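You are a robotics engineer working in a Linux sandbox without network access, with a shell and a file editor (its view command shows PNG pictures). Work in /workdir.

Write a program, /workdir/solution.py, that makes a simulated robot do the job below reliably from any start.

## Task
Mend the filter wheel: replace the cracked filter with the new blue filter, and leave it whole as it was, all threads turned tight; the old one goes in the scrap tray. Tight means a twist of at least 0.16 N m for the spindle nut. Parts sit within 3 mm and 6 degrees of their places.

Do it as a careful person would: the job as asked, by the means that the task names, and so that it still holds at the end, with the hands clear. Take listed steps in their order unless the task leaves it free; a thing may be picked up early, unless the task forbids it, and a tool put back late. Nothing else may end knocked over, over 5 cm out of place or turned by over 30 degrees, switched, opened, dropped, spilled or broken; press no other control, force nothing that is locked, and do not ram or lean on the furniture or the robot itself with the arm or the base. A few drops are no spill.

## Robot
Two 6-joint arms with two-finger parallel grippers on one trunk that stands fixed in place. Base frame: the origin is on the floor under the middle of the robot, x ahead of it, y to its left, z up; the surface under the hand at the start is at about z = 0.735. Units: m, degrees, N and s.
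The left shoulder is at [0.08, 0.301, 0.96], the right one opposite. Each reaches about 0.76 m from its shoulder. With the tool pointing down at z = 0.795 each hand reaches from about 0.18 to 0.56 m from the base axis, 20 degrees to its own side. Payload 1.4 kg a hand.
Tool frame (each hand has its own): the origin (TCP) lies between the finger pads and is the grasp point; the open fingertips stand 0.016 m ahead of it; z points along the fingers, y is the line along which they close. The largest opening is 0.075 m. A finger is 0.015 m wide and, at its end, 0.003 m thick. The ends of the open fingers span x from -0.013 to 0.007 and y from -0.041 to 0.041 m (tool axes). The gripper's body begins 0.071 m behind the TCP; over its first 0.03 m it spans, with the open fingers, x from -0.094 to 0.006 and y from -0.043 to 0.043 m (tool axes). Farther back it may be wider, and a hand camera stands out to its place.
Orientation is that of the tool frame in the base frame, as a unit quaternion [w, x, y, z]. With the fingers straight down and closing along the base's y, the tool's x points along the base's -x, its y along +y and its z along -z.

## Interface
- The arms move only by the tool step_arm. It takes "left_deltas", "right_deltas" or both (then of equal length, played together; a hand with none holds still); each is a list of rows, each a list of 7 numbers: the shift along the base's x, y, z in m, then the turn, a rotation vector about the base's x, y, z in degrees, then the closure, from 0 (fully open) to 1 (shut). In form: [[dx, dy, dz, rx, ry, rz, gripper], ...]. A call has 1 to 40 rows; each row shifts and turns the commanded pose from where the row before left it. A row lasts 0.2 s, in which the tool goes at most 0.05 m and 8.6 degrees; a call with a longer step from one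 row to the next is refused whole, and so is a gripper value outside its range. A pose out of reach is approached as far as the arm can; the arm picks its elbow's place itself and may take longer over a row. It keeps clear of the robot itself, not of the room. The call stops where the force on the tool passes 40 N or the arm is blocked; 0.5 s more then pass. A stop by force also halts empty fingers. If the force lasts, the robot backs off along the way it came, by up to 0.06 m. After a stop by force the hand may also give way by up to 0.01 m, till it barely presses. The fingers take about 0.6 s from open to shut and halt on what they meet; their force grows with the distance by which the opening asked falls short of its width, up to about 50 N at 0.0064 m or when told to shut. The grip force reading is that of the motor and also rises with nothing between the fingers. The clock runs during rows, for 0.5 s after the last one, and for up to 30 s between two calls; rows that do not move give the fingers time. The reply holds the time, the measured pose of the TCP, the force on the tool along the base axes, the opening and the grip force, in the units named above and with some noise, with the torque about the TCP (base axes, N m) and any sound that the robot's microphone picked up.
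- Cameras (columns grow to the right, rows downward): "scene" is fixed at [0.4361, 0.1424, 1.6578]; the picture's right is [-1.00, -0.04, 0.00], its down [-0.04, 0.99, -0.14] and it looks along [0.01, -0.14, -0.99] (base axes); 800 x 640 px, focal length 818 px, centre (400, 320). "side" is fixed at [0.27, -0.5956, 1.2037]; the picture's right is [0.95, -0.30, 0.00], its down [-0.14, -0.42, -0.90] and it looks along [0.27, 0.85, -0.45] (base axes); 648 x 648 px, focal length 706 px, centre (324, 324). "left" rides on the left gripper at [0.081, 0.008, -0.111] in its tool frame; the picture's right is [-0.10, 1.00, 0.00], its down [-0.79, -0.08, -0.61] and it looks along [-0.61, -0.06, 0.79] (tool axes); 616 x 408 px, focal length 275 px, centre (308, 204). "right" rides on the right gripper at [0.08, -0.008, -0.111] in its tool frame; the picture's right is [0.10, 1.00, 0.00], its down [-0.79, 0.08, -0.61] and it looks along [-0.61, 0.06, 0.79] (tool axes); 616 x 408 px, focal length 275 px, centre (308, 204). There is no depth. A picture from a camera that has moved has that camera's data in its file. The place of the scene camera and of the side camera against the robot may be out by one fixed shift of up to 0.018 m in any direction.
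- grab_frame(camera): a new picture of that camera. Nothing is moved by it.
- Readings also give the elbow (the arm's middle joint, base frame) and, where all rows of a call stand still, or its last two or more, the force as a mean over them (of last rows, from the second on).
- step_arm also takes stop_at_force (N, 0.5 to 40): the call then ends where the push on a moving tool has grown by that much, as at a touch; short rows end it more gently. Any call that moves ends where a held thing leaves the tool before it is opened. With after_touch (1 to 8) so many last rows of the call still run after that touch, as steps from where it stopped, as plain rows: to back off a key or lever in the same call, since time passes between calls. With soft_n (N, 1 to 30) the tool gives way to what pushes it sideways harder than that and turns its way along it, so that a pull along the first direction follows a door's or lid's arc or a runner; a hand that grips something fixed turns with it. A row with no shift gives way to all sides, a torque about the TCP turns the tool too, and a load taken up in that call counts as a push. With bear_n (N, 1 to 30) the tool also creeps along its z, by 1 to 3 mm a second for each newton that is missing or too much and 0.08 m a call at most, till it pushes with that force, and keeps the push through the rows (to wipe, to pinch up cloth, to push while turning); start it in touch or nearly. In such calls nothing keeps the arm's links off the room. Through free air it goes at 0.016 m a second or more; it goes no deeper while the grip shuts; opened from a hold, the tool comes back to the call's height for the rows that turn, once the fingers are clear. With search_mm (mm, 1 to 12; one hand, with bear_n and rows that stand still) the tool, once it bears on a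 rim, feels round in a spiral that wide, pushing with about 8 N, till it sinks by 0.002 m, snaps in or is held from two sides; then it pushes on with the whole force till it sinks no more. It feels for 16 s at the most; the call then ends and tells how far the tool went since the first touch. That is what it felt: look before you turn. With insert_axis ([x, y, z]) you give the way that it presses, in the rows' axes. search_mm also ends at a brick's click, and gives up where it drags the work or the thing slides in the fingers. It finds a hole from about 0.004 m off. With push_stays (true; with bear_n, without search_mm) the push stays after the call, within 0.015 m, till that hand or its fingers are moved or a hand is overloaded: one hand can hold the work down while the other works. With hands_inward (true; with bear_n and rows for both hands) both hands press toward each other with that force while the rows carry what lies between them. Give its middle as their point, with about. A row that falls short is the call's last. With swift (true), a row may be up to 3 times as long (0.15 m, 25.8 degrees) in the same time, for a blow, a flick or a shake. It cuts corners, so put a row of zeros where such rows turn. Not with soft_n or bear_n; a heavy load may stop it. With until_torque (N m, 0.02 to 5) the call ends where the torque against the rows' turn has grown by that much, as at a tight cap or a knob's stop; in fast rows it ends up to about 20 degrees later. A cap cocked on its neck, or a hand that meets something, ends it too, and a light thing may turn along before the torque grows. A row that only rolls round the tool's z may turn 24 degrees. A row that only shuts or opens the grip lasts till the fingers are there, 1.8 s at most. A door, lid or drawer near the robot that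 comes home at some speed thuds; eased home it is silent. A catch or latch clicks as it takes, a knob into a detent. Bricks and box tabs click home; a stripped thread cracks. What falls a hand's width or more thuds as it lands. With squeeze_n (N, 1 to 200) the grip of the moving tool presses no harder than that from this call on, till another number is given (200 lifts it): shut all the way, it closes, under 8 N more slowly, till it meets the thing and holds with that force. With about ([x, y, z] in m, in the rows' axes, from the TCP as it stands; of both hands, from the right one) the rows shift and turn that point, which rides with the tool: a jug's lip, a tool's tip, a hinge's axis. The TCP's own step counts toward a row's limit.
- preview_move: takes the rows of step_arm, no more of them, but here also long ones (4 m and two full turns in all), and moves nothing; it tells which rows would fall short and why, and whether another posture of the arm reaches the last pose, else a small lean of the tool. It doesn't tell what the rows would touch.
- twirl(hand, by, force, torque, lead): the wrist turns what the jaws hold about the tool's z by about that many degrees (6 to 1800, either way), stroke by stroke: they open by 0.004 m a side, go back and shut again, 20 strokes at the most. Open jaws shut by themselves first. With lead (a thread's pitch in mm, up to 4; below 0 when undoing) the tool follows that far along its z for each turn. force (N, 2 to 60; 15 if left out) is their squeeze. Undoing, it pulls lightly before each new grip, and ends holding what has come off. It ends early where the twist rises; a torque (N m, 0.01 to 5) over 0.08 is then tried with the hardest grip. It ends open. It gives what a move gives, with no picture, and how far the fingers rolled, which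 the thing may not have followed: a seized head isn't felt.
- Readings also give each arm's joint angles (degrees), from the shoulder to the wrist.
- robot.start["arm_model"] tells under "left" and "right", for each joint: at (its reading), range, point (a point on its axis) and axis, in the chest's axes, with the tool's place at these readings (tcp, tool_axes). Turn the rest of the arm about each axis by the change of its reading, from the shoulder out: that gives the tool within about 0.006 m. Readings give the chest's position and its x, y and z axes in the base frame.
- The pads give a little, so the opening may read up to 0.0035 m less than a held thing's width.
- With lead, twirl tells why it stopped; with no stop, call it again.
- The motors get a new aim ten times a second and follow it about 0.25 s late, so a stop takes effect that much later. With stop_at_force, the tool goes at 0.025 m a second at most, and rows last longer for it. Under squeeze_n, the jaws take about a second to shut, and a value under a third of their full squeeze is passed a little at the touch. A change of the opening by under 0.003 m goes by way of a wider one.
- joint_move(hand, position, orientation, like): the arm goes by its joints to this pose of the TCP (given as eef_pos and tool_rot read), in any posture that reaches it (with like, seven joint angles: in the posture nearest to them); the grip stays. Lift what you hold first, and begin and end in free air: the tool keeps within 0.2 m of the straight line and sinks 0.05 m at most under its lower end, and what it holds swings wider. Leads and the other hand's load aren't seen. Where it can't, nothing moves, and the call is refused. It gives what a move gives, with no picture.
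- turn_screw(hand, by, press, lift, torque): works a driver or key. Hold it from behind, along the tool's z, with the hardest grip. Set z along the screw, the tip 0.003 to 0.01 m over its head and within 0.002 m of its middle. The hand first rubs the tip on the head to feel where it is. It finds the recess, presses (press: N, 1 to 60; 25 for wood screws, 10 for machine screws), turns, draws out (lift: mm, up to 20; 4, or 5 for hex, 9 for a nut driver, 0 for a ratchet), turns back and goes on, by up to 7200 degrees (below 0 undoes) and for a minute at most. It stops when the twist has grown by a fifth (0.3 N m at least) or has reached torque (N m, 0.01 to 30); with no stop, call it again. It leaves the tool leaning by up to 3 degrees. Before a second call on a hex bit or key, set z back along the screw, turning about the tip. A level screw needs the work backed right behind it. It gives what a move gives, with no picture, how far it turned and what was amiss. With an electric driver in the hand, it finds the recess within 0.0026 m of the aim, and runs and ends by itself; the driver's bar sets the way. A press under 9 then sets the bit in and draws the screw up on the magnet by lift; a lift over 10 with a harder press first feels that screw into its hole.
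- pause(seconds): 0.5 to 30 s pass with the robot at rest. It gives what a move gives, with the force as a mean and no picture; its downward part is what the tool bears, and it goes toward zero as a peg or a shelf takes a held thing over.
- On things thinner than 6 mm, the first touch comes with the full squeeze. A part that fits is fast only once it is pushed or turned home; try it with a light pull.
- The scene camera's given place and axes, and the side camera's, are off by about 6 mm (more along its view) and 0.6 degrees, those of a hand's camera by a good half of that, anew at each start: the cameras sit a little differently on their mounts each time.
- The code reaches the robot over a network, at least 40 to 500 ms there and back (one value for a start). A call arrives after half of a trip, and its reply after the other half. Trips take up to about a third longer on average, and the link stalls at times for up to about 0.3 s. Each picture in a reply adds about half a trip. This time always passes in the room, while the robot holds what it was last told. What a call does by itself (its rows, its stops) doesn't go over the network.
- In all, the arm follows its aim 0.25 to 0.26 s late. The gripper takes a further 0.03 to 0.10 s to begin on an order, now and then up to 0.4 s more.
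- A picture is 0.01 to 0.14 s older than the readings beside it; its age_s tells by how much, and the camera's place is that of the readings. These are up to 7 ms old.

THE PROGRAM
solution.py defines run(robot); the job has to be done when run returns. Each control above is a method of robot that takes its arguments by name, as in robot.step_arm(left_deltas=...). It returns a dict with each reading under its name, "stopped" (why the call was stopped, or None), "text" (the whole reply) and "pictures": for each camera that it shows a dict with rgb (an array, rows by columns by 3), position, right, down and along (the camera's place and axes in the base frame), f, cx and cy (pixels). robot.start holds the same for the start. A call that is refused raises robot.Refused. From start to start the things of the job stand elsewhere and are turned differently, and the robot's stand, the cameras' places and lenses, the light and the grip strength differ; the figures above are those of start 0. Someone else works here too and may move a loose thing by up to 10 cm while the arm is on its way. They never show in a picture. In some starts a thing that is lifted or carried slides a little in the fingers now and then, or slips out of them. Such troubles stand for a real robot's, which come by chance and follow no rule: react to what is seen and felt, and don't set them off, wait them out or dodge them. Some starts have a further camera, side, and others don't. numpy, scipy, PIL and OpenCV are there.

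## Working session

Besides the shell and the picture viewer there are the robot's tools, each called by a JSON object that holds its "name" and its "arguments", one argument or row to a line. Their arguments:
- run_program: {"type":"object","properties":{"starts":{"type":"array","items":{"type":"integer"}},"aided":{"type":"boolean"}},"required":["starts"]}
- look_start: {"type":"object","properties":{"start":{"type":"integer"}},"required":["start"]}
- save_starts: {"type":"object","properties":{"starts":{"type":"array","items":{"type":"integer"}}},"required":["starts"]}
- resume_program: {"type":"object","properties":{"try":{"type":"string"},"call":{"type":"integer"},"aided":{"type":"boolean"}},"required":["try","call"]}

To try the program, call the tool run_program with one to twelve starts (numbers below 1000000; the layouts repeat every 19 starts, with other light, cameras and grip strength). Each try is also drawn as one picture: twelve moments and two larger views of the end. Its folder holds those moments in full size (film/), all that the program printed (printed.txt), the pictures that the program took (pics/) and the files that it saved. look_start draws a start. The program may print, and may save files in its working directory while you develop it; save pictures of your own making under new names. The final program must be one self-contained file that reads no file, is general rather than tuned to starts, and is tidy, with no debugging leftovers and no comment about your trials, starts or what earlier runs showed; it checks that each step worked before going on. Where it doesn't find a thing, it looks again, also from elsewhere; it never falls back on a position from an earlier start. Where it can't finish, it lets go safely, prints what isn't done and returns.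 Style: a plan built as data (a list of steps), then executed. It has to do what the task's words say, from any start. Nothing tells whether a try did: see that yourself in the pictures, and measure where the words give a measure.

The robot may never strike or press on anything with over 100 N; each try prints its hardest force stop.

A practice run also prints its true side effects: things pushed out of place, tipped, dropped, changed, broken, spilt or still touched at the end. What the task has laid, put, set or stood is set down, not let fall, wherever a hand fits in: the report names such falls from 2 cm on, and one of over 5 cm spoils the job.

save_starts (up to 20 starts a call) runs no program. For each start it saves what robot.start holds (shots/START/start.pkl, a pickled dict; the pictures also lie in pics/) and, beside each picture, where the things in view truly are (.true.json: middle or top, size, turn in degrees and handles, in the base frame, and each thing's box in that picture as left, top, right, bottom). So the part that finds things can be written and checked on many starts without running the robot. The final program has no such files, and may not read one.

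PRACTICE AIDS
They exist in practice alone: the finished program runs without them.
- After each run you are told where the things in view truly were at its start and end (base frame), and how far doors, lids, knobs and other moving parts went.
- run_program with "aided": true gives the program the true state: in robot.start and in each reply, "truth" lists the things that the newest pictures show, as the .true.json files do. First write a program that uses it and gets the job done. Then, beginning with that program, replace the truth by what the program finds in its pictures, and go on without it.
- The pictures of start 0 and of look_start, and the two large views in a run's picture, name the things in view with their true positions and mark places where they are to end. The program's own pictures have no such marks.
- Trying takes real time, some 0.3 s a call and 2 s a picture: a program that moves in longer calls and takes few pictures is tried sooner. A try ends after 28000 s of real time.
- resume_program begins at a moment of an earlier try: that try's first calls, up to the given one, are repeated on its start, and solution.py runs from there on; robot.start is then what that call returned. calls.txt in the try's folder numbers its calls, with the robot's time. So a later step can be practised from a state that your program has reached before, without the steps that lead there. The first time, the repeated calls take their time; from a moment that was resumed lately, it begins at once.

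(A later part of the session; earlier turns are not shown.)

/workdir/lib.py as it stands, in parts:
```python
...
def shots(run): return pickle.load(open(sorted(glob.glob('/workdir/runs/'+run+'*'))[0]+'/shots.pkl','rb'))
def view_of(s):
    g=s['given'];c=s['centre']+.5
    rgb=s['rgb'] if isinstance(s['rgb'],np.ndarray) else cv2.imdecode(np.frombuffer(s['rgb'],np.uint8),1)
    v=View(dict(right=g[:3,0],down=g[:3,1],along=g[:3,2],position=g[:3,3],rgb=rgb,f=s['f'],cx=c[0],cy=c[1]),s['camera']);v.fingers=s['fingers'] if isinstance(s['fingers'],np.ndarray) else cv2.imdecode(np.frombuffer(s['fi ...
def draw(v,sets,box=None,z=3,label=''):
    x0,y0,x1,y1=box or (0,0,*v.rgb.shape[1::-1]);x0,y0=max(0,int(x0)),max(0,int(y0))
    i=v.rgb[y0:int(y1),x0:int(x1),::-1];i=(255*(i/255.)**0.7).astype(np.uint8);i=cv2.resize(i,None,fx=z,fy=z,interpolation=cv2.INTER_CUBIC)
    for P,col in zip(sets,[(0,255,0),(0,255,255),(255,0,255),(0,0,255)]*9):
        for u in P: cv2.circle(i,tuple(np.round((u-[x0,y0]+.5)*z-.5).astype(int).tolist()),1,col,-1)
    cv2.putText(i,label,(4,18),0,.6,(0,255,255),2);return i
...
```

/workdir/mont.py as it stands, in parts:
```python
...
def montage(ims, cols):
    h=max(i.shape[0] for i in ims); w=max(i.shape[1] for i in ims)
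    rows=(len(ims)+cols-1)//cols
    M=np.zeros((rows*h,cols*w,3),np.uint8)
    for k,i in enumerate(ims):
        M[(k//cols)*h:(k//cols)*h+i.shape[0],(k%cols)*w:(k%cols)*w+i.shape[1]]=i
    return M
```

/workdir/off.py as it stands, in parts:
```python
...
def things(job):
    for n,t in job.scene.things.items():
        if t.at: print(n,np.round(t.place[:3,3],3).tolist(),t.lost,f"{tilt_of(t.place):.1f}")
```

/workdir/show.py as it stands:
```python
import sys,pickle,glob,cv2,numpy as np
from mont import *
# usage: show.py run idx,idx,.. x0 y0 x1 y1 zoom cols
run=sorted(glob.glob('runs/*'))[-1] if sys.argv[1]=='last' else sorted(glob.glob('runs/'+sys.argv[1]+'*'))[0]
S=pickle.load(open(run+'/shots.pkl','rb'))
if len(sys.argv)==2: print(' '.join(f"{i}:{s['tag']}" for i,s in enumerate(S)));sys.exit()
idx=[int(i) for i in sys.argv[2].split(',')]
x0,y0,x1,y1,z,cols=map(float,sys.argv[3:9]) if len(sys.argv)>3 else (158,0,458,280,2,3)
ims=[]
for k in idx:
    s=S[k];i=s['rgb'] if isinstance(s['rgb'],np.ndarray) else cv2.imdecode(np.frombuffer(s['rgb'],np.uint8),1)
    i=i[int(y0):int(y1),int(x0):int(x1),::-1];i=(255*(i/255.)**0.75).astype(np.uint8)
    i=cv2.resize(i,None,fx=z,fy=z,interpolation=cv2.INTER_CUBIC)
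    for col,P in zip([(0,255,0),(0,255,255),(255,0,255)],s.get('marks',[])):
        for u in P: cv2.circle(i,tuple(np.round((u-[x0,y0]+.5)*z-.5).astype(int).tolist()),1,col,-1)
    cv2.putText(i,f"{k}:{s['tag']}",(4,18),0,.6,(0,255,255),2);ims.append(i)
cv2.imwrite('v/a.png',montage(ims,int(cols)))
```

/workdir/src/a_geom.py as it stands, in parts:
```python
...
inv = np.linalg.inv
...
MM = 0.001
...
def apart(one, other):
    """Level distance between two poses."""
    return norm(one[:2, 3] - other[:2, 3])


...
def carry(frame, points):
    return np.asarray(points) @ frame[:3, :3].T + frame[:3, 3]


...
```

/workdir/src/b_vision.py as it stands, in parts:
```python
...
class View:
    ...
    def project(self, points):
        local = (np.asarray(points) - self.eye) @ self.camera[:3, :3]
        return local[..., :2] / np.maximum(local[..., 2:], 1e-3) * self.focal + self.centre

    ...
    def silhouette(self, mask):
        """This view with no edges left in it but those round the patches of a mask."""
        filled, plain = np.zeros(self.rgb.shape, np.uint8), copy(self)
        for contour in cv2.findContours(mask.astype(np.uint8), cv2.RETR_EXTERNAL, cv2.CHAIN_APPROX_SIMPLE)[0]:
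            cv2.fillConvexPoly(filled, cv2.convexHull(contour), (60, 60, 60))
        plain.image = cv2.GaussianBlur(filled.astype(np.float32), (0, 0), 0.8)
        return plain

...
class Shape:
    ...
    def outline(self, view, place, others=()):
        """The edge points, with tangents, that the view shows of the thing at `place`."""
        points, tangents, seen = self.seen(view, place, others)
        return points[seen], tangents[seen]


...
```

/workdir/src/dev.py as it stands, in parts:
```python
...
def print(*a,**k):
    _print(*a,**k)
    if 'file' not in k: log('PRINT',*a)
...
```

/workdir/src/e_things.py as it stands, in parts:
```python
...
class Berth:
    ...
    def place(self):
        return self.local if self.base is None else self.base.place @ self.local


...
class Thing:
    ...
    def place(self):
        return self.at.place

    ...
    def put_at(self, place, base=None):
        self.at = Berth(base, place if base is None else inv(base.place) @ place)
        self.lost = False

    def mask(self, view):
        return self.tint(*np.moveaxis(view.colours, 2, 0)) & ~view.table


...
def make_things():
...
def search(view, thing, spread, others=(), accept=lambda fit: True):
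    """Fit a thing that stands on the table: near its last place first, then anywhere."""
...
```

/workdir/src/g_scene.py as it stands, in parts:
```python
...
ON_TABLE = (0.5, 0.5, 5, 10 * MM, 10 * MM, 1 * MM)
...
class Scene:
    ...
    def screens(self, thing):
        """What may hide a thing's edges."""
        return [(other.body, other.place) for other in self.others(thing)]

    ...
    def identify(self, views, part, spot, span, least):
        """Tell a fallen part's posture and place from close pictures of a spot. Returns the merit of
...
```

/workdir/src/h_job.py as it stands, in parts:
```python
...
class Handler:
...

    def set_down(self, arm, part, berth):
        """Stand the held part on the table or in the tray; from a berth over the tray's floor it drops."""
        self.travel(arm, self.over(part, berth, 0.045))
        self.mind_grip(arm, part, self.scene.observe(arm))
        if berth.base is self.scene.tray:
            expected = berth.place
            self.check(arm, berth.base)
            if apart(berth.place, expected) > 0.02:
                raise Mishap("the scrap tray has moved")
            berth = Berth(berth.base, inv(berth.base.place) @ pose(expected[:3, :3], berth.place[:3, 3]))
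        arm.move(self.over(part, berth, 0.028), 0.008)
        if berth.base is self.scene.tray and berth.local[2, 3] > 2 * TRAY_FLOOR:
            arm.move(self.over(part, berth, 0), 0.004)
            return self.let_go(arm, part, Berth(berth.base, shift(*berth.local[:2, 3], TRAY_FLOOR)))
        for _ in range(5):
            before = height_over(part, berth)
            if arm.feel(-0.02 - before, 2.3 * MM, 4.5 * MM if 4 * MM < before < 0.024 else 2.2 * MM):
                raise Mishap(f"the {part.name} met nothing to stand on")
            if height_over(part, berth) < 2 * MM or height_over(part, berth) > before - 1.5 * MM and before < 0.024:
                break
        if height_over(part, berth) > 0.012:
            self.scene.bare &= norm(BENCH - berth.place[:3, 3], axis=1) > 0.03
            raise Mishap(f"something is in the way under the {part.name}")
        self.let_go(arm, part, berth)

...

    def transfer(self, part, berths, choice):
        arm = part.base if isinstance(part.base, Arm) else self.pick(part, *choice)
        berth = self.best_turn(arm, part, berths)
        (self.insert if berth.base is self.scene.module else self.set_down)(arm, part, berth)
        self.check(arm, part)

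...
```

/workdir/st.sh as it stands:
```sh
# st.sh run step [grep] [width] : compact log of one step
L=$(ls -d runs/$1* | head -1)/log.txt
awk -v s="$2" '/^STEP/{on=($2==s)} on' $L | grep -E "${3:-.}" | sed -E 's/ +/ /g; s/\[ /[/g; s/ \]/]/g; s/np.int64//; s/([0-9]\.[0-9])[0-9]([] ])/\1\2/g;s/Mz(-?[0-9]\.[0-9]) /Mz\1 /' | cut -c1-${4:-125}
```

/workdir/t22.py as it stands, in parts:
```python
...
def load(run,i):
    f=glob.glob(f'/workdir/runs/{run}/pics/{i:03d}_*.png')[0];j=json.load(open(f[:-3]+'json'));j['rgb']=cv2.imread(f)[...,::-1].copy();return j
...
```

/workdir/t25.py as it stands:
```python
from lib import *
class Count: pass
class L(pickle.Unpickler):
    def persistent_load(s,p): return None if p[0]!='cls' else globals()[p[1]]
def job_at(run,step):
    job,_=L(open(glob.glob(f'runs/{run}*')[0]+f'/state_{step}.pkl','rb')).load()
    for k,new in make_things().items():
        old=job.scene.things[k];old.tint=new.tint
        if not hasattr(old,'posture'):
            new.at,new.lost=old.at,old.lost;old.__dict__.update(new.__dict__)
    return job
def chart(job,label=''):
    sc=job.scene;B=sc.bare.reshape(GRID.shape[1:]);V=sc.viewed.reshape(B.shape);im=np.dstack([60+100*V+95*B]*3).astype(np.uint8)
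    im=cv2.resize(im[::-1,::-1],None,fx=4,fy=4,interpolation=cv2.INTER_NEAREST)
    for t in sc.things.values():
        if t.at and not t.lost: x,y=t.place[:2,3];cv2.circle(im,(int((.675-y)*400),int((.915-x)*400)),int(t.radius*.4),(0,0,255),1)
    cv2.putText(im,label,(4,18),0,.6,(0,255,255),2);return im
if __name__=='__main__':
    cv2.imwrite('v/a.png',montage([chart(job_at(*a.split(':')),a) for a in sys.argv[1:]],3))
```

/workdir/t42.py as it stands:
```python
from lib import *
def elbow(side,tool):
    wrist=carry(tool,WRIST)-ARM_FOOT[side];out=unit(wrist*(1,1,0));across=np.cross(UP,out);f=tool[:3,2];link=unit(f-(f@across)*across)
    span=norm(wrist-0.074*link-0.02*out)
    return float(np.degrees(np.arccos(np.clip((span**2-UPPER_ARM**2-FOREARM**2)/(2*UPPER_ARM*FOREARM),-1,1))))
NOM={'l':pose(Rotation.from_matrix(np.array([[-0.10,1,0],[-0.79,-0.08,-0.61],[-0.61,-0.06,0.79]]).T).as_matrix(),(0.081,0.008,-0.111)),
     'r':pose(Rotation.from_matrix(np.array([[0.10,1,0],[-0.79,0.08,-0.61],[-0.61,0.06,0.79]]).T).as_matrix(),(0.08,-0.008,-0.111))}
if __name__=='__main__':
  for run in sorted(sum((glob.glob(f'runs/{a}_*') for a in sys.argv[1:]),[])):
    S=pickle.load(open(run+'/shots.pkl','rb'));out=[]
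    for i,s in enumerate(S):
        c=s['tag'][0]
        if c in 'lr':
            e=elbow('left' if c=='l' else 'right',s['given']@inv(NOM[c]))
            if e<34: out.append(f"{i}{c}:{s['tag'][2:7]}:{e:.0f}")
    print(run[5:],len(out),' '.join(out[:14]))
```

```bash
cd /workdir && python3 show.py 049_start258 183,191,192,194 0 0 800 640 0.9 2 && cat src/e_things.py
```

```text
# ---------------------------------------------------------------- the things, and finding them

@dataclass
class Berth:
    """A pose that rides on a base: the module, the tray, a hand, or the table (None).
    In a `keyed` one, a part that is not round has to keep to its heading."""
    base: object
    local: np.ndarray
    keyed: bool = False

    @property
    def place(self):
        return self.local if self.base is None else self.base.place @ self.local


@dataclass
class Grip:
    """How a part is held: the fingertips' height over its foot, the opening on the way to it,
    the width that it reads (all mm), and the squeeze (N)."""
    tips: float
    opening: float
    width: float
    squeeze: float


@dataclass(eq=False)
class Posture:
    """A way to rest. A part's place is always the upright frame on its footprint, and `rest` is its
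    own frame in that one. `waist`: how high the pads hold it if it has tumbled (mm)."""
    shape: Shape
    rest: np.ndarray
    period: float = 0
    waist: float = None


@dataclass(eq=False)
class Thing:
    """Sizes in mm. `period`: the turn after which it looks the same again, 0 if it is round.
    `seat`: its height in the module. `lead_in`: how far over the seat it meets its guide.
    `glass`: the least and the most colour that its glass shows. `right_way_up`: the test of a
    picture for a part whose outline is much the same on its head."""
    name: str
    shape: Shape
    radius: float
    height: float
    tint: object
    period: float = 0
    grip: Grip = None
    seat: float = 0
    lead_in: float = 0
    glass: tuple = None
    right_way_up: object = None
    at: Berth = None
    lost: bool = True
    fallen: bool = False

    def __post_init__(self):
        self.postures = [Posture(self.shape, np.eye(4), self.period)]
        self.rest_in(self.postures[0])

    def may_tumble(self, all_round, waist, reversible=False):
        """Add the postures on its side, with its top along x, and on its head."""
        lying = shift(-waist * MM, 0, self.radius * MM) @ pose(turn((0, 90, 0)))
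        bulk = drum(self.radius, 0, 2 * self.radius)
        self.postures.append(Posture(Tumbled(all_round, lying, bulk), lying, 180, self.radius))
        if not reversible:
            inverted, bulk = pose(turn((0, 180, 0)), UP * self.height * MM), drum(self.radius, 0, self.height)
            self.postures.append(Posture(Tumbled(all_round, inverted, bulk), inverted, 0, 10.5))

    def rest_in(self, posture):
        self.posture, self.shape, self.body, self.period = posture, posture.shape, posture.shape, posture.period

    @property
    def upright(self):
        return self.posture is self.postures[0]

    @property
    def lying(self):
        return not self.upright and self.period > 0

    @property
    def wide(self):
        """Whether it may come to rest leaning on something."""
        return bool(self.grip) and self.radius > 50

    @property
    def place(self):
        return self.at.place

    @property
    def base(self):
        return self.at and self.at.base

    def put_at(self, place, base=None):
        self.at = Berth(base, place if base is None else inv(base.place) @ place)
        self.lost = False

    def mask(self, view):
        return self.tint(*np.moveaxis(view.colours, 2, 0)) & ~view.table


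def coloured(wanted, tolerance):
    return lambda hue, saturation, value: (abs(wrap(hue - wanted)) < tolerance) & (saturation > 0.28)


def shaded(darkest, brightest):
    return lambda hue, saturation, value: ((darkest < value) & (value < brightest)
                                           & (saturation * value < 0.25))


def make_things():
    blue, filter_grip = coloured(220, 25), Grip(8.5, 34, 23.6, 24)
    things = {thing.name: thing for thing in (
        Thing("module", SHUT_MODULE, 88, 62, shaded(0, 9), 180),
        Thing("scrap tray", TRAY, 48, 25, coloured(0, 14), 180),
        Thing("new filter", FILTER, 12.5, 18, blue, 0, filter_grip, 32, 5, (0.2, 1), grooved),
        Thing("cracked filter", FILTER, 12.5, 18, blue, 0, filter_grip, 32, 5, (0, 0.3)),
        Thing("baffle ring", RING, 16, 17, shaded(0, 0.45), 0, Grip(3, 40, 30.6, 24), 43, 7, None, wide_below),
        Thing("wheel cover", COVER, 64, 20, shaded(0.3, 9), 60, Grip(7, 55, 36.7, 25), 56, 47),
        Thing("belt pulley", PULLEY, 22.5, 14, coloured(24, 14), 0, Grip(3.5, 62, 43.0, 24), 76, 27),
        Thing("spindle nut", NUT, 13, 18, shaded(0.35, 9), 0, Grip(3, 40, 24.7, 30), 96, 7))}
    things["new filter"].may_tumble(FILTER_ALL_ROUND, 11)
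    things["cracked filter"].may_tumble(FILTER_ALL_ROUND, 11, reversible=True)
    things["baffle ring"].may_tumble(RING_ALL_ROUND, 10.5)
    things["belt pulley"].may_tumble(PULLEY_ALL_ROUND, 10.5, reversible=True)
    things["spindle nut"].may_tumble(NUT_ALL_ROUND, 12.5)
    return things


def tint_share(view, thing, feet):
    """How much of the thing's colour shows where it would stand, for each of these feet."""
    mask = thing.mask(view)
    return np.mean([view.coverage(mask, feet + UP * high * thing.height * MM, wide * thing.radius * MM)
                    for wide, high in ((0.4, 0.5), (0.9, 0.15), (0.8, 0.9))], 0)


def looks_like(view, thing, place):
    """Whether the thing's colours show at this place. Glass, which may glare, is judged only in a new place."""
    anew = thing.glass and (thing.at is None or apart(place, thing.place) > 0.02)
    glass = glass_colour(view, carry(place, UP * thing.height * MM)) if anew else None
    return (tint_share(view, thing, place[None, :3, 3])[0] > 0.25
            and (glass is None or thing.glass[0] <= glass <= thing.glass[1]))


def likely_spots(view, thing, count=4):
    """Spots with the thing's colour on them and bare table round them, the likeliest first."""
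    radius = thing.radius * MM
    around = view.coverage(view.table, BENCH, 1.4 * radius + 0.02)
    score = tint_share(view, thing, BENCH) * np.minimum(around + 0.5, 2.5 * around).clip(0, 1)
    for _ in range(count):
        if score.max() < 0.25:
            return
        near = norm(BENCH - BENCH[score.argmax()], axis=1) < 1.5 * radius + CELL
        yield np.average(BENCH[near], 0, np.maximum(score[near] - 0.8 * score.max(), 0))
        score[near] = 0


def find_near(view, shape, place, spread, others):
    """Fit a shape that is a few millimetres from `place` at most; None if it is not there."""
    fits = [track(view, shape, place, spread, others, (4, 3, 2, 2), start)
            for start in comb(view, shape, place, 6 * MM, others=others) + [place]]
    best = max(fits, key=lambda fit: fit.share)
    return best if best.share > 0.55 and best.count > 30 else None


def search(view, thing, spread, others=(), accept=lambda fit: True):
    """Fit a thing that stands on the table: near its last place first, then anywhere."""
    def guesses():
        span, half = 0.011 + 0.3 * thing.radius * MM, thing.period / 2
        facing, spins = np.eye(4), (0, -4, 4) if half else (0,)
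        if thing.at:
            facing = levelled(thing.place, TABLE) if thing.lost else thing.place
            yield 0.72, facing
            for height in (0, -8 * MM, 8 * MM) if half else (0,):
                for place in comb(view, thing.shape, raised(facing, height), span, spins, others):
                    yield 0.5 if thing.grip and not thing.lost else 0.62, place
        for spot in likely_spots(view, thing):
            yaws = np.arange(-half, half, 4) if half else (0,)
            for place in comb(view, thing.shape, pose(facing[:3, :3], spot), span, yaws, others)[:4]:
                yield 0.62, place

    for least, guess in guesses():
        fit = track(view, thing.shape, guess, spread, others)
        for enough, height in ((0.8, spread[5]), (least, spread[5] + 3 * MM)):
            if 0.35 < fit.share <= enough:
                fit = track(view, thing.shape, guess, (*spread[:5], height), others, (8, 6, 5, 4, 3, 2, 2), fit.place)
        if fit.share > least and fit.count > 12 + thing.radius and accept(fit) and looks_like(view, thing, fit.place):
            return fit
    return None


def hunt(view, part, perches, span, others):
    """Guesses (posture, place) at a fallen part near any of these poses: the likeliest few of each posture."""
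    perches = perches[tint_share(view, part, perches[:, :3, 3]) > 0.1]
    for posture in part.postures[:2 if part.right_way_up else 3]:
        yaws = range(0, 360, 15) if posture.waist and posture.period else range(0, posture.period or 1, 4)
        found = [slide(view, posture.shape, perch @ spun(yaw), span, others) for perch in perches for yaw in yaws]
        for score, place in sorted(found, key=lambda pair: -pair[0])[:3 + len(perches) // 3 + len(yaws) // 6]:
            if score:
                yield posture, place


def grooved(view, place):
    """Whether a filter shows the thin dark ring that marks its upper face."""
    rings = np.multiply.outer(np.arange(8, 11.6, 0.25) * MM, circle(1, 0, spacing=0.17)[0])
    level = view.brightness(carry(place, UP * 18 * MM) + rings)
    return np.median((np.minimum(level[:-8], level[8:]) - level[4:-4]).max(0)) > 0.02


def wide_below(view, place):
    """Whether the table shows through a baffle ring as far back as it does with the wide end down."""
    back = unit((place[:3, 3] - view.eye) * (1, 1, 0))
    floor, wall = view.brightness(place[:3, 3] + np.multiply.outer(MM * np.array([range(9, 13), range(15, 19)]), back))
    return floor.mean() > wall.mean() + 0.03


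def glass_colour(view, centre):
    """Strength of the colour seen through a small level disc; None if the picture lacks it."""
    pixels = view.project(centre + np.vstack([circle(radius * MM, 0)[0] for radius in (1.5, 3, 4)]))
    if not view.shows(pixels).all():
        return None
    hue, saturation, _ = view.sample(pixels[None], view.colours, fast=True)[0].T
    return abs((saturation * np.exp(1j * np.radians(hue))).mean())
```

View /workdir/v/a.png

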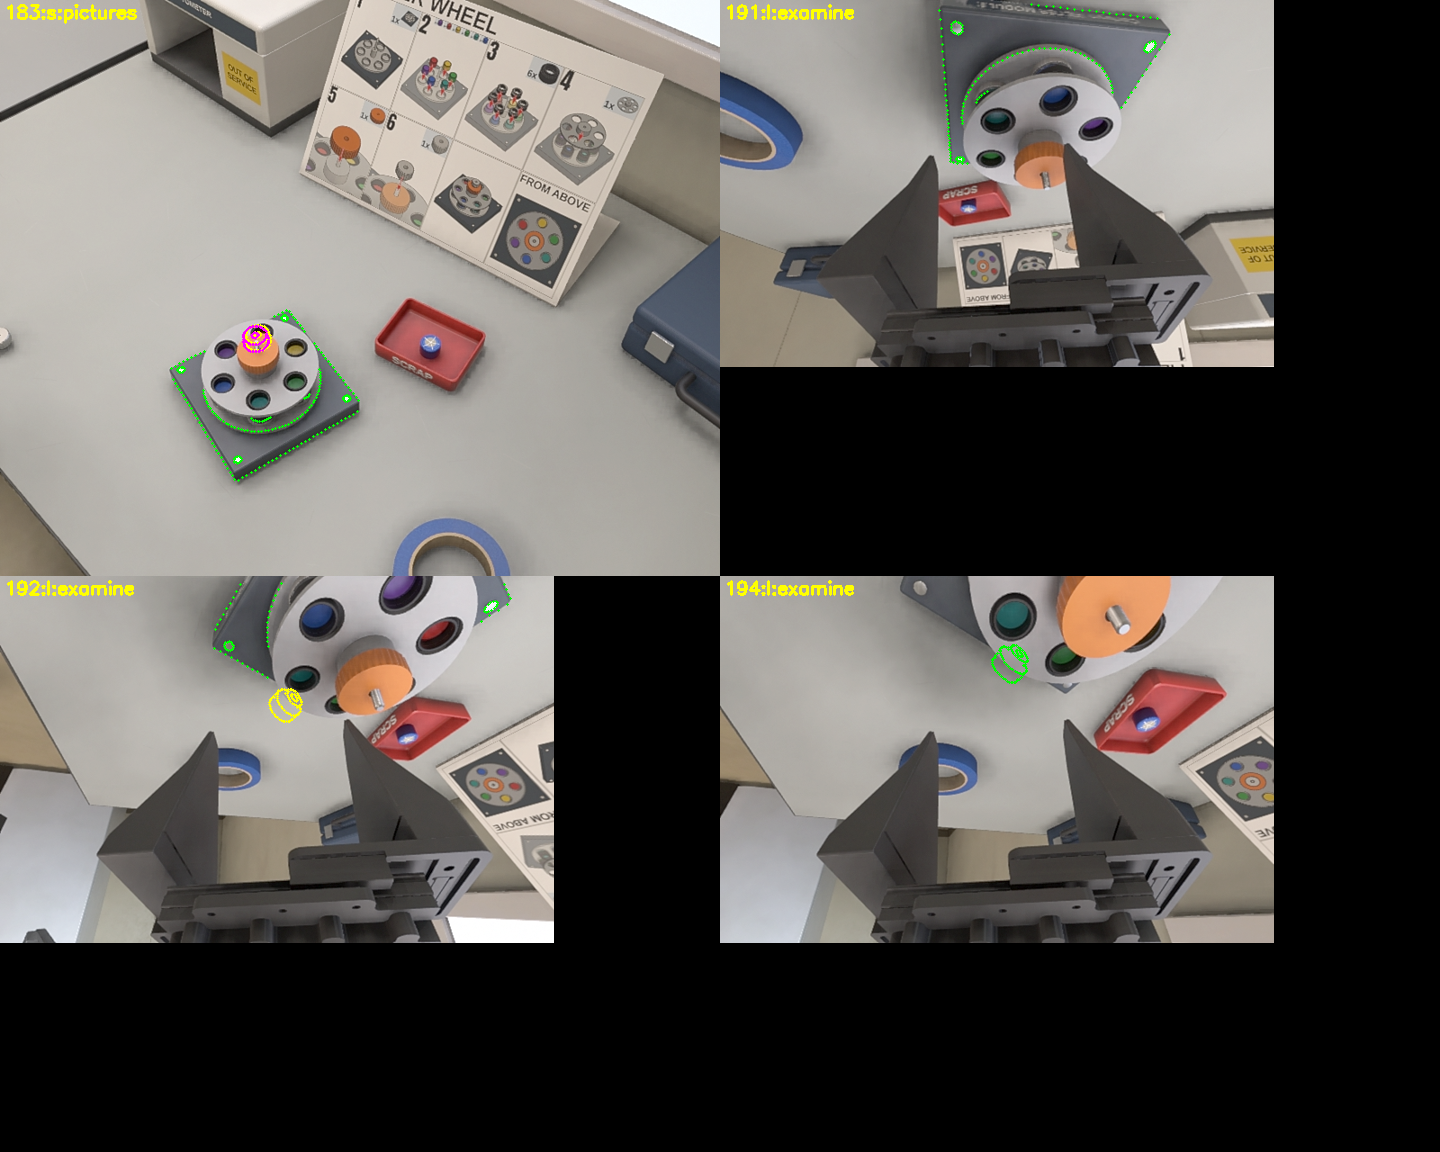

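```bash
cd /workdir && sed -n 130,258p src/b_vision.py; cat > t43.py <<'EOF'
from t25 import *
job=job_at('049_start258',11);sc=job.scene;S=shots('049_start258');part=sc.things['spindle nut']
part.lost=part.fallen=True
views=[view_of(S[k]) for k in (191,192)]
_t=track;R=[]
def track(v,*a,**k):
    f=_t(v,*a,**k);R.append((v,a[0],f));return f
m=sc.identify(views,part,np.array([479.3,45.7,775])*MM,0.05,0.5);print(m,part.place[:3,3])
pairs=list(zip(R[::2],R[1::2]))
pairs.sort(key=lambda p:-sum(x[2].count for x in p)/(15+sum(x[2].count/max(x[2].share,.01) for x in p)))
ims=[]
for p in pairs[:4]:
    print([(round(f.share,2),f.count,np.round(f.place[:3,3]*1e3)) for v,s,f in p])
    for v,s,f in p:
        c=v.project(f.place[:3,3]);ims.append(draw(v,[v.project(carry(f.place,s.outline(v,f.place,sc.screens(part))[0]))],(c[0]-50,c[1]-50,c[0]+50,c[1]+50),4))
cv2.imwrite('v/a.png',montage(ims,4))
EOF
python3 t43.py
```

```text
class Shape:
    """A rigid thing: its edges, the drums that hide edges, drums whose flanks show, and
    further drums that only count as obstacles."""

    def __init__(self, edges, drums, flanks=(), walls=()):
        self.edges, self.drums, self.flanks, self.walls = map(list, (edges, drums, flanks, walls))
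        self.solids = np.array(self.drums + self.flanks + self.walls)

    def __add__(self, other):
        return Shape(self.edges + other.edges, self.drums + other.drums,
                     self.flanks + other.flanks, self.walls + other.walls)

    def contour(self, eye):
        """All edge points and tangents, and which of them face an eye in the shape's frame."""
        pieces = list(self.edges)
        for x, y, radius, foot, top in self.flanks:
            distance = norm(eye[:2] - (x, y))
            if distance > 1.5 * radius:
                for side in (-1, 1):
                    angle = np.arctan2(eye[1] - y, eye[0] - x) + side * np.arccos(radius / distance)
                    u, v = x + radius * np.cos(angle), y + radius * np.sin(angle)
                    pieces.append(segment((u, v, foot), (u, v, top), max(2, int((top - foot) / (2.6 * MM)))))
        points, tangents, only = joined(pieces)
        towards = (np.cross(tangents, UP) * unit((eye - points) * (1, 1, 0))).sum(1)
        facing = only * towards >= 1.3 * (only == BACK)
        return points, tangents, facing & ~hidden(points, eye, self.drums)

    def seen(self, view, place, others=()):
        points, tangents, seen = self.contour(carry(inv(place), view.eye))
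        placed = carry(place, points)
        seen &= view.shows(view.project(placed))
        for shape, where in others:
            back = inv(where)
            seen &= ~hidden(carry(back, placed), carry(back, view.eye), shape.drums, -1.5 * MM)
        return points, tangents, seen

    def outline(self, view, place, others=()):
        """The edge points, with tangents, that the view shows of the thing at `place`."""
        points, tangents, seen = self.seen(view, place, others)
        return points[seen], tangents[seen]


class Tumbled(Shape):
    """A shape that `rest` turns over; `bulk` is an upright drum round it."""

    def __init__(self, shape, rest, bulk):
        super().__init__([], [bulk])
        self.inner, self.rest = shape, rest

    def contour(self, eye):
        points, tangents, facing = self.inner.contour(carry(inv(self.rest), eye))
        return carry(self.rest, points), tangents @ self.rest[:3, :3].T, facing


@dataclass
class Fit:
    """A place found in a picture, the share and the number of outline points that matched,
    and the covariance of three turns and three shifts in the shape's axes."""
    place: np.ndarray
    share: float
    count: int
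    doubt: np.ndarray


def nudged(place, change):
    return place @ pose(turn(change[:3]), change[3:])


def track(view, shape, guess, spread, others=(), reaches=(6, 5, 4, 3, 2, 2), start=None, yaw=None):
    """Fit a shape's edges to a picture. `spread` is the prior about `guess`: three turns
    (degrees) and three shifts (m), in the shape's own axes or in those of the heading `yaw`."""
    axes = np.kron(np.eye(2), np.eye(3) if yaw is None else guess[:3, :3].T @ turn(UP * yaw))
    prior = axes @ np.diag(np.array(spread, float) ** -2) @ axes.T
    relative = np.eye(4) if start is None else inv(guess) @ start
    change = np.r_[turn_of(relative[:3, :3]), relative[:3, 3]]
    probes = np.diag([1e-3] * 3 + [1e-6] * 3)
    for reach in reaches:
        place = nudged(guess, change)
        points, tangents = shape.outline(view, place, others)
        if len(points) < 10:
            return Fit(guess, 0.0, 0, inv(prior))
        pixels = view.project(carry(place, points))
        normals = view.normals(carry(place, points), tangents @ place[:3, :3].T)
        offset, strength = view.edges(pixels, normals, reach)
        found = pixels + offset[:, None] * normals
        trust = np.clip((strength - 3) / 12, 0, 1)

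        def misfit(trial):
            return ((view.project(carry(nudged(guess, trial), points)) - found) * normals).sum(1)

        base = misfit(change)
        slopes = np.array([(misfit(change + probe) - base) / probe.sum() for probe in probes]).T
        step = np.zeros(6)
        for _ in range(6):
            error = base + slopes @ step
            weight = trust / (1 + (error / (0.2 * reach)) ** 2) / 0.4 ** 2
            normal = slopes.T @ (weight[:, None] * slopes) + prior
            step = -np.linalg.solve(normal, slopes.T @ (weight * base) + prior @ change)
        change = change + step
    matched = (abs(base + slopes @ step) < 0.6) & (strength > 5)
    return Fit(nudged(guess, change), matched.mean(), int(matched.sum()), inv(normal))


def slide(view, shape, guess, span, others=()):
    """Slide a shape about a guess: how well it lies on edges at best, and where that is."""
    points, tangents = shape.outline(view, guess, others)
    if (count := len(points)) < 15:
        return 0.0, guess
    pitch = 1.4 * norm(view.eye - guess[:3, 3]) / view.focal
    line = np.arange(-span, span + 1e-9, max(pitch, span / 22))
    grid = np.stack(np.meshgrid(line, line, 0), -1).reshape(-1, 3)
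    thin = slice(None, None, 1 + count // 120)
    points, tangents = carry(guess, points[thin]), tangents[thin] @ guess[:3, :3].T
    pixels, out = view.project(points + grid[:, None]), 1.3 * view.normals(points, tangents)
    step = norm(view.sample(pixels + out, fast=True) - view.sample(pixels - out, fast=True), axis=-1)
    score = (step / (step + 12) * view.shows(pixels)).mean(1)
    return score.max() * count / (count + 12), pose(at=grid[score.argmax()]) @ guess


def comb(view, shape, guess, span, yaws=(0,), others=()):
    """Slide and spin a shape about a guess: its best place for each yaw, the likeliest first."""
    found = [slide(view, shape, guess @ spun(yaw), span, others) for yaw in yaws]
    return [place for score, place in sorted(found, key=lambda pair: -pair[0]) if score]


# ---------------------------------------------------------------- the hand in its own picture

0.6699029126213593 [0.51 0.01 0.78]Traceback (most recent call last):
  File "/workdir/t43.py", line 16, in <module>
    cv2.imwrite('v/a.png',montage(ims,4))
                          ~~~~~~~^^^^^^^
  File "/workdir/mont.py", line 3, in montage
    h=max(i.shape[0] for i in ims); w=max(i.shape[1] for i in ims)
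ValueError: max() iterable argument is empty
```

View /workdir/v/a.png

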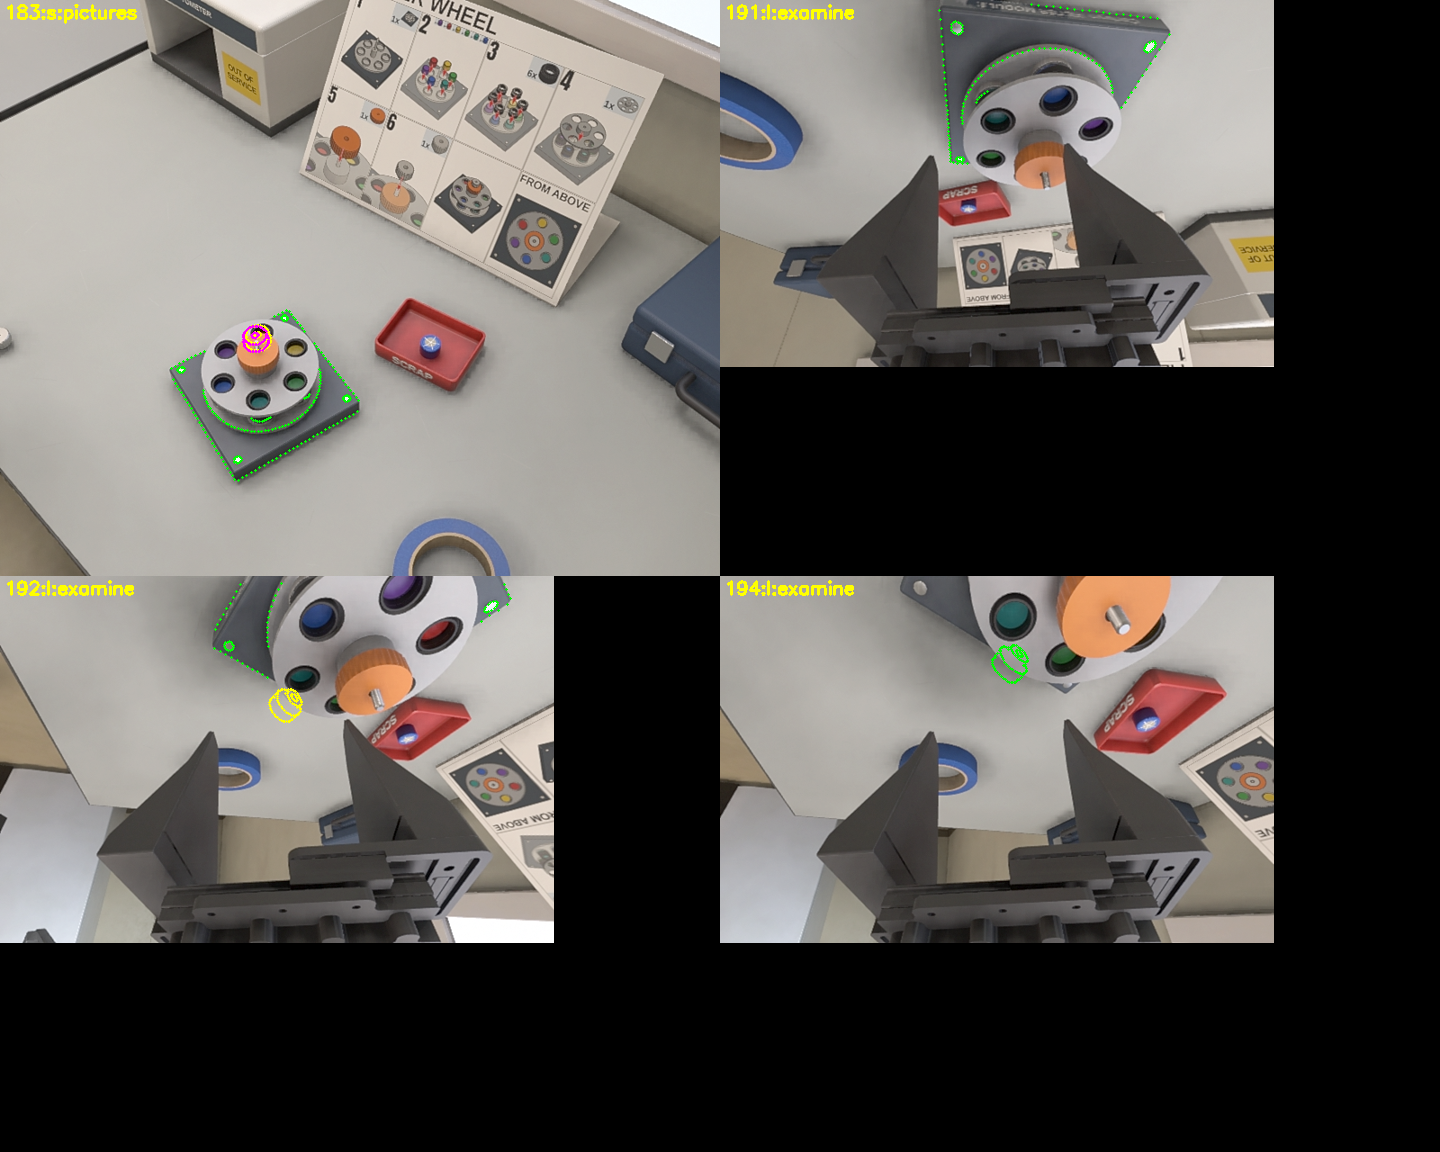

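```bash
cd /workdir && sed -i 's/^m=sc.identify/import lib;lib.track=track\nm=sc.identify/' t43.py && python3 t43.py
```

```text
0.6699029126213593 [0.51 0.01 0.78]
[(np.float64(0.78), 69, array([505.,  10., 777.])), (0.0, 0, array([520.,  15., 766.]))]
[(np.float64(0.6), 47, array([486.,  89., 786.])), (np.float64(0.59), 49, array([487.,  92., 787.]))]
[(np.float64(0.6), 47, array([486.,  89., 786.])), (np.float64(0.59), 49, array([487.,  92., 787.]))]
[(np.float64(0.59), 46, array([486.,  89., 786.])), (np.float64(0.59), 49, array([487.,  92., 787.]))]
```

View /workdir/v/a.png

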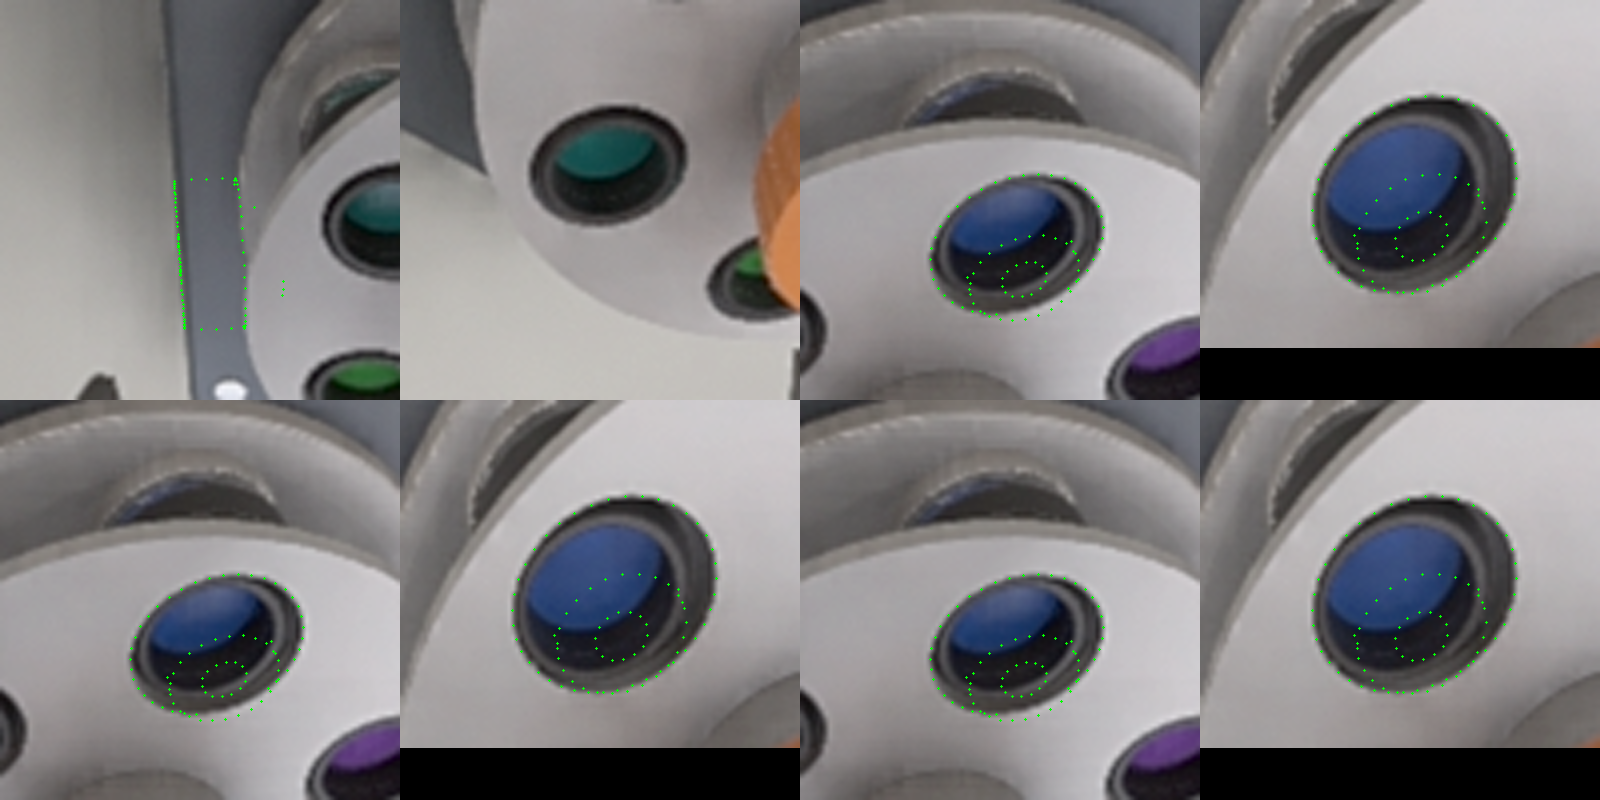

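```bash
cd /workdir && cat > t44.py <<'EOF'
from t42 import *
rows=[]
for run in sorted(glob.glob('runs/04[79]_*')):
    S=pickle.load(open(run+'/shots.pkl','rb'))
    for i,s in enumerate(S):
        c=s['tag'][0]
        if c in 'lr' and s['step']==6 and s['tag'][2:] in('set_down','transfer') and 'scrap tray' in s['places']:
            e=elbow('left' if c=='l' else 'right',s['given']@inv(NOM[c]));T=s['places']['scrap tray'][0]
            if apart(T,s['tool'])<0.06 and S[i-1]['tag']==s['tag'] and s['tag'][2]=='s':
                v=view_of(s);t=make_things()['scrap tray'];t.put_at(S[i-1]['places']['scrap tray'][0])
                f=search(v.silhouette(t.mask(v)),t,ON_TABLE)
                drift=(s['given']-S[i-1]['given'])[:3,3]*1e3
                rows.append((e,run[5:],i,c,np.round((f.place-t.place)[:3,3]*1e3) if f else None,round(float(f.share),2) if f else 0,np.round(drift,1)))
for r in sorted(rows,key=lambda r:r[0]): print(f"{r[0]:.0f}",*r[1:])
EOF
python3 t44.py
```

```text
19 049_start310 110 r [-21.  -9. -17.] 0.81 [3.4 0.2 3.1]
26 047_start258 100 r [-1. -1. -3.] 0.94 [0.1 0.  0.2]
26 047_start277 104 r [-1.  1. -2.] 0.95 [ 0.2 -0.3 -1.1]
29 049_start315 106 r [ 1.  4. -2.] 0.98 [0.1 0.1 0.3]
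29 049_start313 96 r [-1. -6. -3.] 0.86 [0.1 0.  0.2]
30 049_start334 111 r [-3. -1. -2.] 0.99 [0.3 0.1 0.2]
31 049_start258 108 r [-2.  5. -1.] 0.97 [0.1 0.1 0.3]
32 049_start332 85 r None 0 [0.  0.  0.2]
32 049_start332 86 r None 0 [0. 0. 0.]
35 049_start311 80 l [-1.  1.  2.] 0.86 [0.  0.  0.1]
35 047_start301 82 l [ 1. -0.  0.] 0.89 [0. 0. 0.]
36 049_start310 120 r [26.  8.  2.] 0.82 [0. 0. 0.]
37 047_start307 94 r [-2.  7. -2.] 0.8 [ 0.   0.2 -0.2]
37 047_start302 69 l [-1. -1.  3.] 0.89 [0.  0.  0.1]
37 047_start303 96 r [-5. -6. -5.] 0.85 [0.  0.  0.1]
37 049_start332 99 r [-3. -6. -3.] 0.75 [0.1 0.1 0.3]
38 049_start310 130 r [-2. -1.  1.] 0.71 [0.1 0.  0.1]
42 049_start317 84 r [-1. -5. -3.] 0.8 [0.1 0.1 0.2]
42 047_start258 111 r [-30. -18.  -3.] 1.0 [0.1 0.1 0.3]
43 049_start318 72 l [ 0. -1.  1.] 0.92 [0.1 0.  0. ]
44 049_start312 86 r [-10.  -7.  -4.] 0.99 [0.1 0.  0.2]
44 049_start314 89 r [-6. -5. -1.] 0.89 [0. 0. 0.]
44 047_start308 94 r [-5. -5.  4.] 0.84 [0. 0. 0.]
44 047_start305 96 r [-8. -3. -2.] 0.78 [0. 0. 0.]
46 047_start309 98 r [-13.  -7.   0.] 0.96 [ 0.3 -0.6  0. ]
48 047_start304 92 r [-6. -3.  3.] 0.8 [-0.5 -0.1 -0.9]
49 049_start316 100 r [-5. -3. -1.] 0.76 [0. 0. 0.]
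58 047_start306 75 l [-1. -5.  3.] 0.87 [0.  0.1 0.2]
72 047_start300 67 l [-0.  2.  1.] 0.83 [0. 0. 0.]
```

```bash
cd /workdir && grep -c "cracked filter is not where" runs/047_*/log.txt | tr '\n' ' '; for s in 312 313 315 332 334; do echo "== $s"; sh st.sh 049_start$s 6 "look#.*(transfer|pictures|exam)|cracked filter (share|NOT)|scrap tray|PRINT|let_go" 150 | tail -12; done
```

```text
runs/047_start258/log.txt:1 runs/047_start277/log.txt:1 runs/047_start300/log.txt:0 runs/047_start301/log.txt:0 runs/047_start302/log.txt:0 runs/047_start303/log.txt:0 runs/047_start304/log.txt:0 runs/047_start305/log.txt:0 runs/047_start306/log.txt:0 runs/047_start307/log.txt:0 runs/047_start308/log.txt:0 runs/047_start309/log.txt:0 == 312
 cracked filter share0.7 n62 tries2 d[2.2 1.8 0.5] turn[0.6 0.3 -0.]
 cracked filter share0.8 n68 tries2 d[-4.3 2.3 -3.2] turn[0.8 -0.8 -0.]
 cracked filter share0.9 n75 tries1 d[-0.4 0.6 0.0] turn[0.7 -0.8 -0.]
 scrap tray share0.9 n88 tries2 d[-10.4 -6.8 -4.1] turn[-0.6 -0.7 -0.0]
 411 t546 r let_go n6 cmd[-0.3 -0.1 34.9] got[-1.3 0.3 31.4] at[127.7 -209.8 54.4] y11 l44 F[-1.6 -0.4 -2.2] Mz0.0 w33.7
 412 look#87 right transfer
 cracked filter NOT FOUND [0.38, 0.38, 0.4, 0.37, 0.35, 0.22, 0.19, 0.3]
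 413 look#88 right transfer
 cracked filter NOT FOUND [0.37, 0.36, 0.37, 0.36, 0.36, 0.38, 0.22, 0.2]
PRINT scrap cracked filter: the cracked filter is not where it was
 417 look#89 scene pictures
 cracked filter share0.6 n54 tries3 d[5.4 5.6 -3.8] turn[-0.1 -0.2 0.]
== 313
 cracked filter share0.7 n59 tries2 d[-0.3 0.3 -0.0] turn[0.5 0.2 0.0]
 cracked filter share0.9 n73 tries2 d[-2.2 5.5 5.0] turn[0.7 -1.2 0.]
 cracked filter share0.8 n72 tries1 d[-1.1 -0.3 0.0] turn[0.6 -1.1 -0.0]
 scrap tray share0.8 n77 tries8 d[-1. -6.0 -3.0] turn[-0.8 0.2 0.2]
 470 t593 r let_go n6 cmd[-0.5 -0.2 35.0] got[-1.3 0.2 33.1] at[149.9 -253.5 58.5] y20 l49 F[-9.5 -3.3 1.7] Mz0.0 w34.0
 471 look#97 right transfer
 cracked filter NOT FOUND [0.42, 0.43, 0.44, 0.48, 0.42, 0.4]
 472 look#98 right transfer
 cracked filter NOT FOUND [0.43, 0.43, 0.49, 0.49, 0.43, 0.4]
PRINT scrap cracked filter: the cracked filter is not where it was
 476 look#99 scene pictures
 cracked filter share0.6 n56 tries5 d[9.4 3.4 -4.1] turn[-0.5 0.1 -0.0]
== 315
 cracked filter share0.7 n62 tries2 d[-0.3 0. 1.6] turn[0.6 1.2 0.0]
 cracked filter share0.6 n51 tries5 d[-0.8 -0.4 -0.8] turn[-0.2 -0.1 0.1]
 cracked filter share0.6 n51 tries5 d[4.8 6.9 -3.2] turn[-0.5 -0.1 -0.0]
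 scrap tray share0.9 n113 tries1 d[0.8 3.6 -1.7] turn[0.4 -0.7 -0.9]
 483 t600 r let_go n6 cmd[-0.1 -0.0 34.8] got[-1.1 -0.2 33.8] at[168. -100.7 60.] y20 l52 F[5.5 1.9 -1.7] Mz0.0 w33.8
 484 look#107 right transfer
 cracked filter NOT FOUND [0.48, 0.45, 0.47, 0.47, 0.45, 0.45, 0.26, 0.2]
 485 look#108 right transfer
 cracked filter NOT FOUND [0.46, 0.45, 0.45, 0.46, 0.47, 0.45, 0.2, 0.2]
PRINT scrap cracked filter: the cracked filter is not where it was
 489 look#109 scene pictures
 cracked filter share0.7 n58 tries5 d[-0.2 -3.6 -3.3] turn[0.2 -0.3 -0.]
== 332
 scrap tray share0.7 n89 tries2 d[1.4 -1.7 -2.6] turn[-0.2 0.1 -0.1]
 cracked filter share0.9 n74 tries1 d[-0.2 -1.1 -0.2] turn[1.1 -1.1 0.0]
 cracked filter share0.8 n68 tries1 d[0.6 -0.0 -0.2] turn[1.0 -1.1 0.0]
 scrap tray share0.7 n88 tries2 d[-2.7 -6.3 -2.7] turn[-0.3 -0.9 -0.9]
 464 t592 r let_go n6 cmd[-0.4 -0.1 35.0] got[0.4 -0.5 34.0] at[131.9 -272.5 63.6] y40 l53 F[9.1 2.7 -3.3] Mz-0.0 w33.5
 465 look#100 right transfer
 cracked filter NOT FOUND [0.45, 0.45, 0.48, 0.45, 0.45, 0.4]
 466 look#101 right transfer
 cracked filter NOT FOUND [0.49, 0.5, 0.49, 0.48, 0.48, 0.4]
PRINT scrap cracked filter: the cracked filter is not where it was
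 470 look#102 scene pictures
 cracked filter share0.6 n53 tries5 d[4.9 3.1 -3.7] turn[-0.0 -0.1 -0.0]
== 334
 cracked filter share0.7 n63 tries2 d[-1.5 1.0 2.2] turn[1.3 -0.2 0.3]
 cracked filter share0.7 n63 tries2 d[1.0 3.8 -2.0] turn[1.1 -0.6 -0.2]
 cracked filter share0.8 n66 tries1 d[-1.6 0.2 -0.5] turn[0.8 -0.7 -0.0]
 scrap tray share0.9 n119 tries1 d[-2.6 -0.9 -2.3] turn[0.4 -0.8 -0.2]
 501 t725 r let_go n6 cmd[-0.3 -0.1 34.7] got[-0.5 -0.8 32.8] at[155.1 -101.8 57.4] y10 l52 F[0.2 1.2 -1.8] Mz-0.0 w33.5
 502 look#112 right transfer
 cracked filter NOT FOUND [0.59, 0.57, 0.56, 0.59, 0.57, 0.34, 0.18, 0.1]
 503 look#113 right transfer
 cracked filter NOT FOUND [0.53, 0.49, 0.53, 0.49, 0.54, 0.37, 0.37, 0.3]
PRINT scrap cracked filter: the cracked filter is not where it was
 507 look#114 scene pictures
 cracked filter share0.6 n52 tries5 d[-0.1 -1.7 -3.8] turn[-0.4 -0.3 0.0]
```

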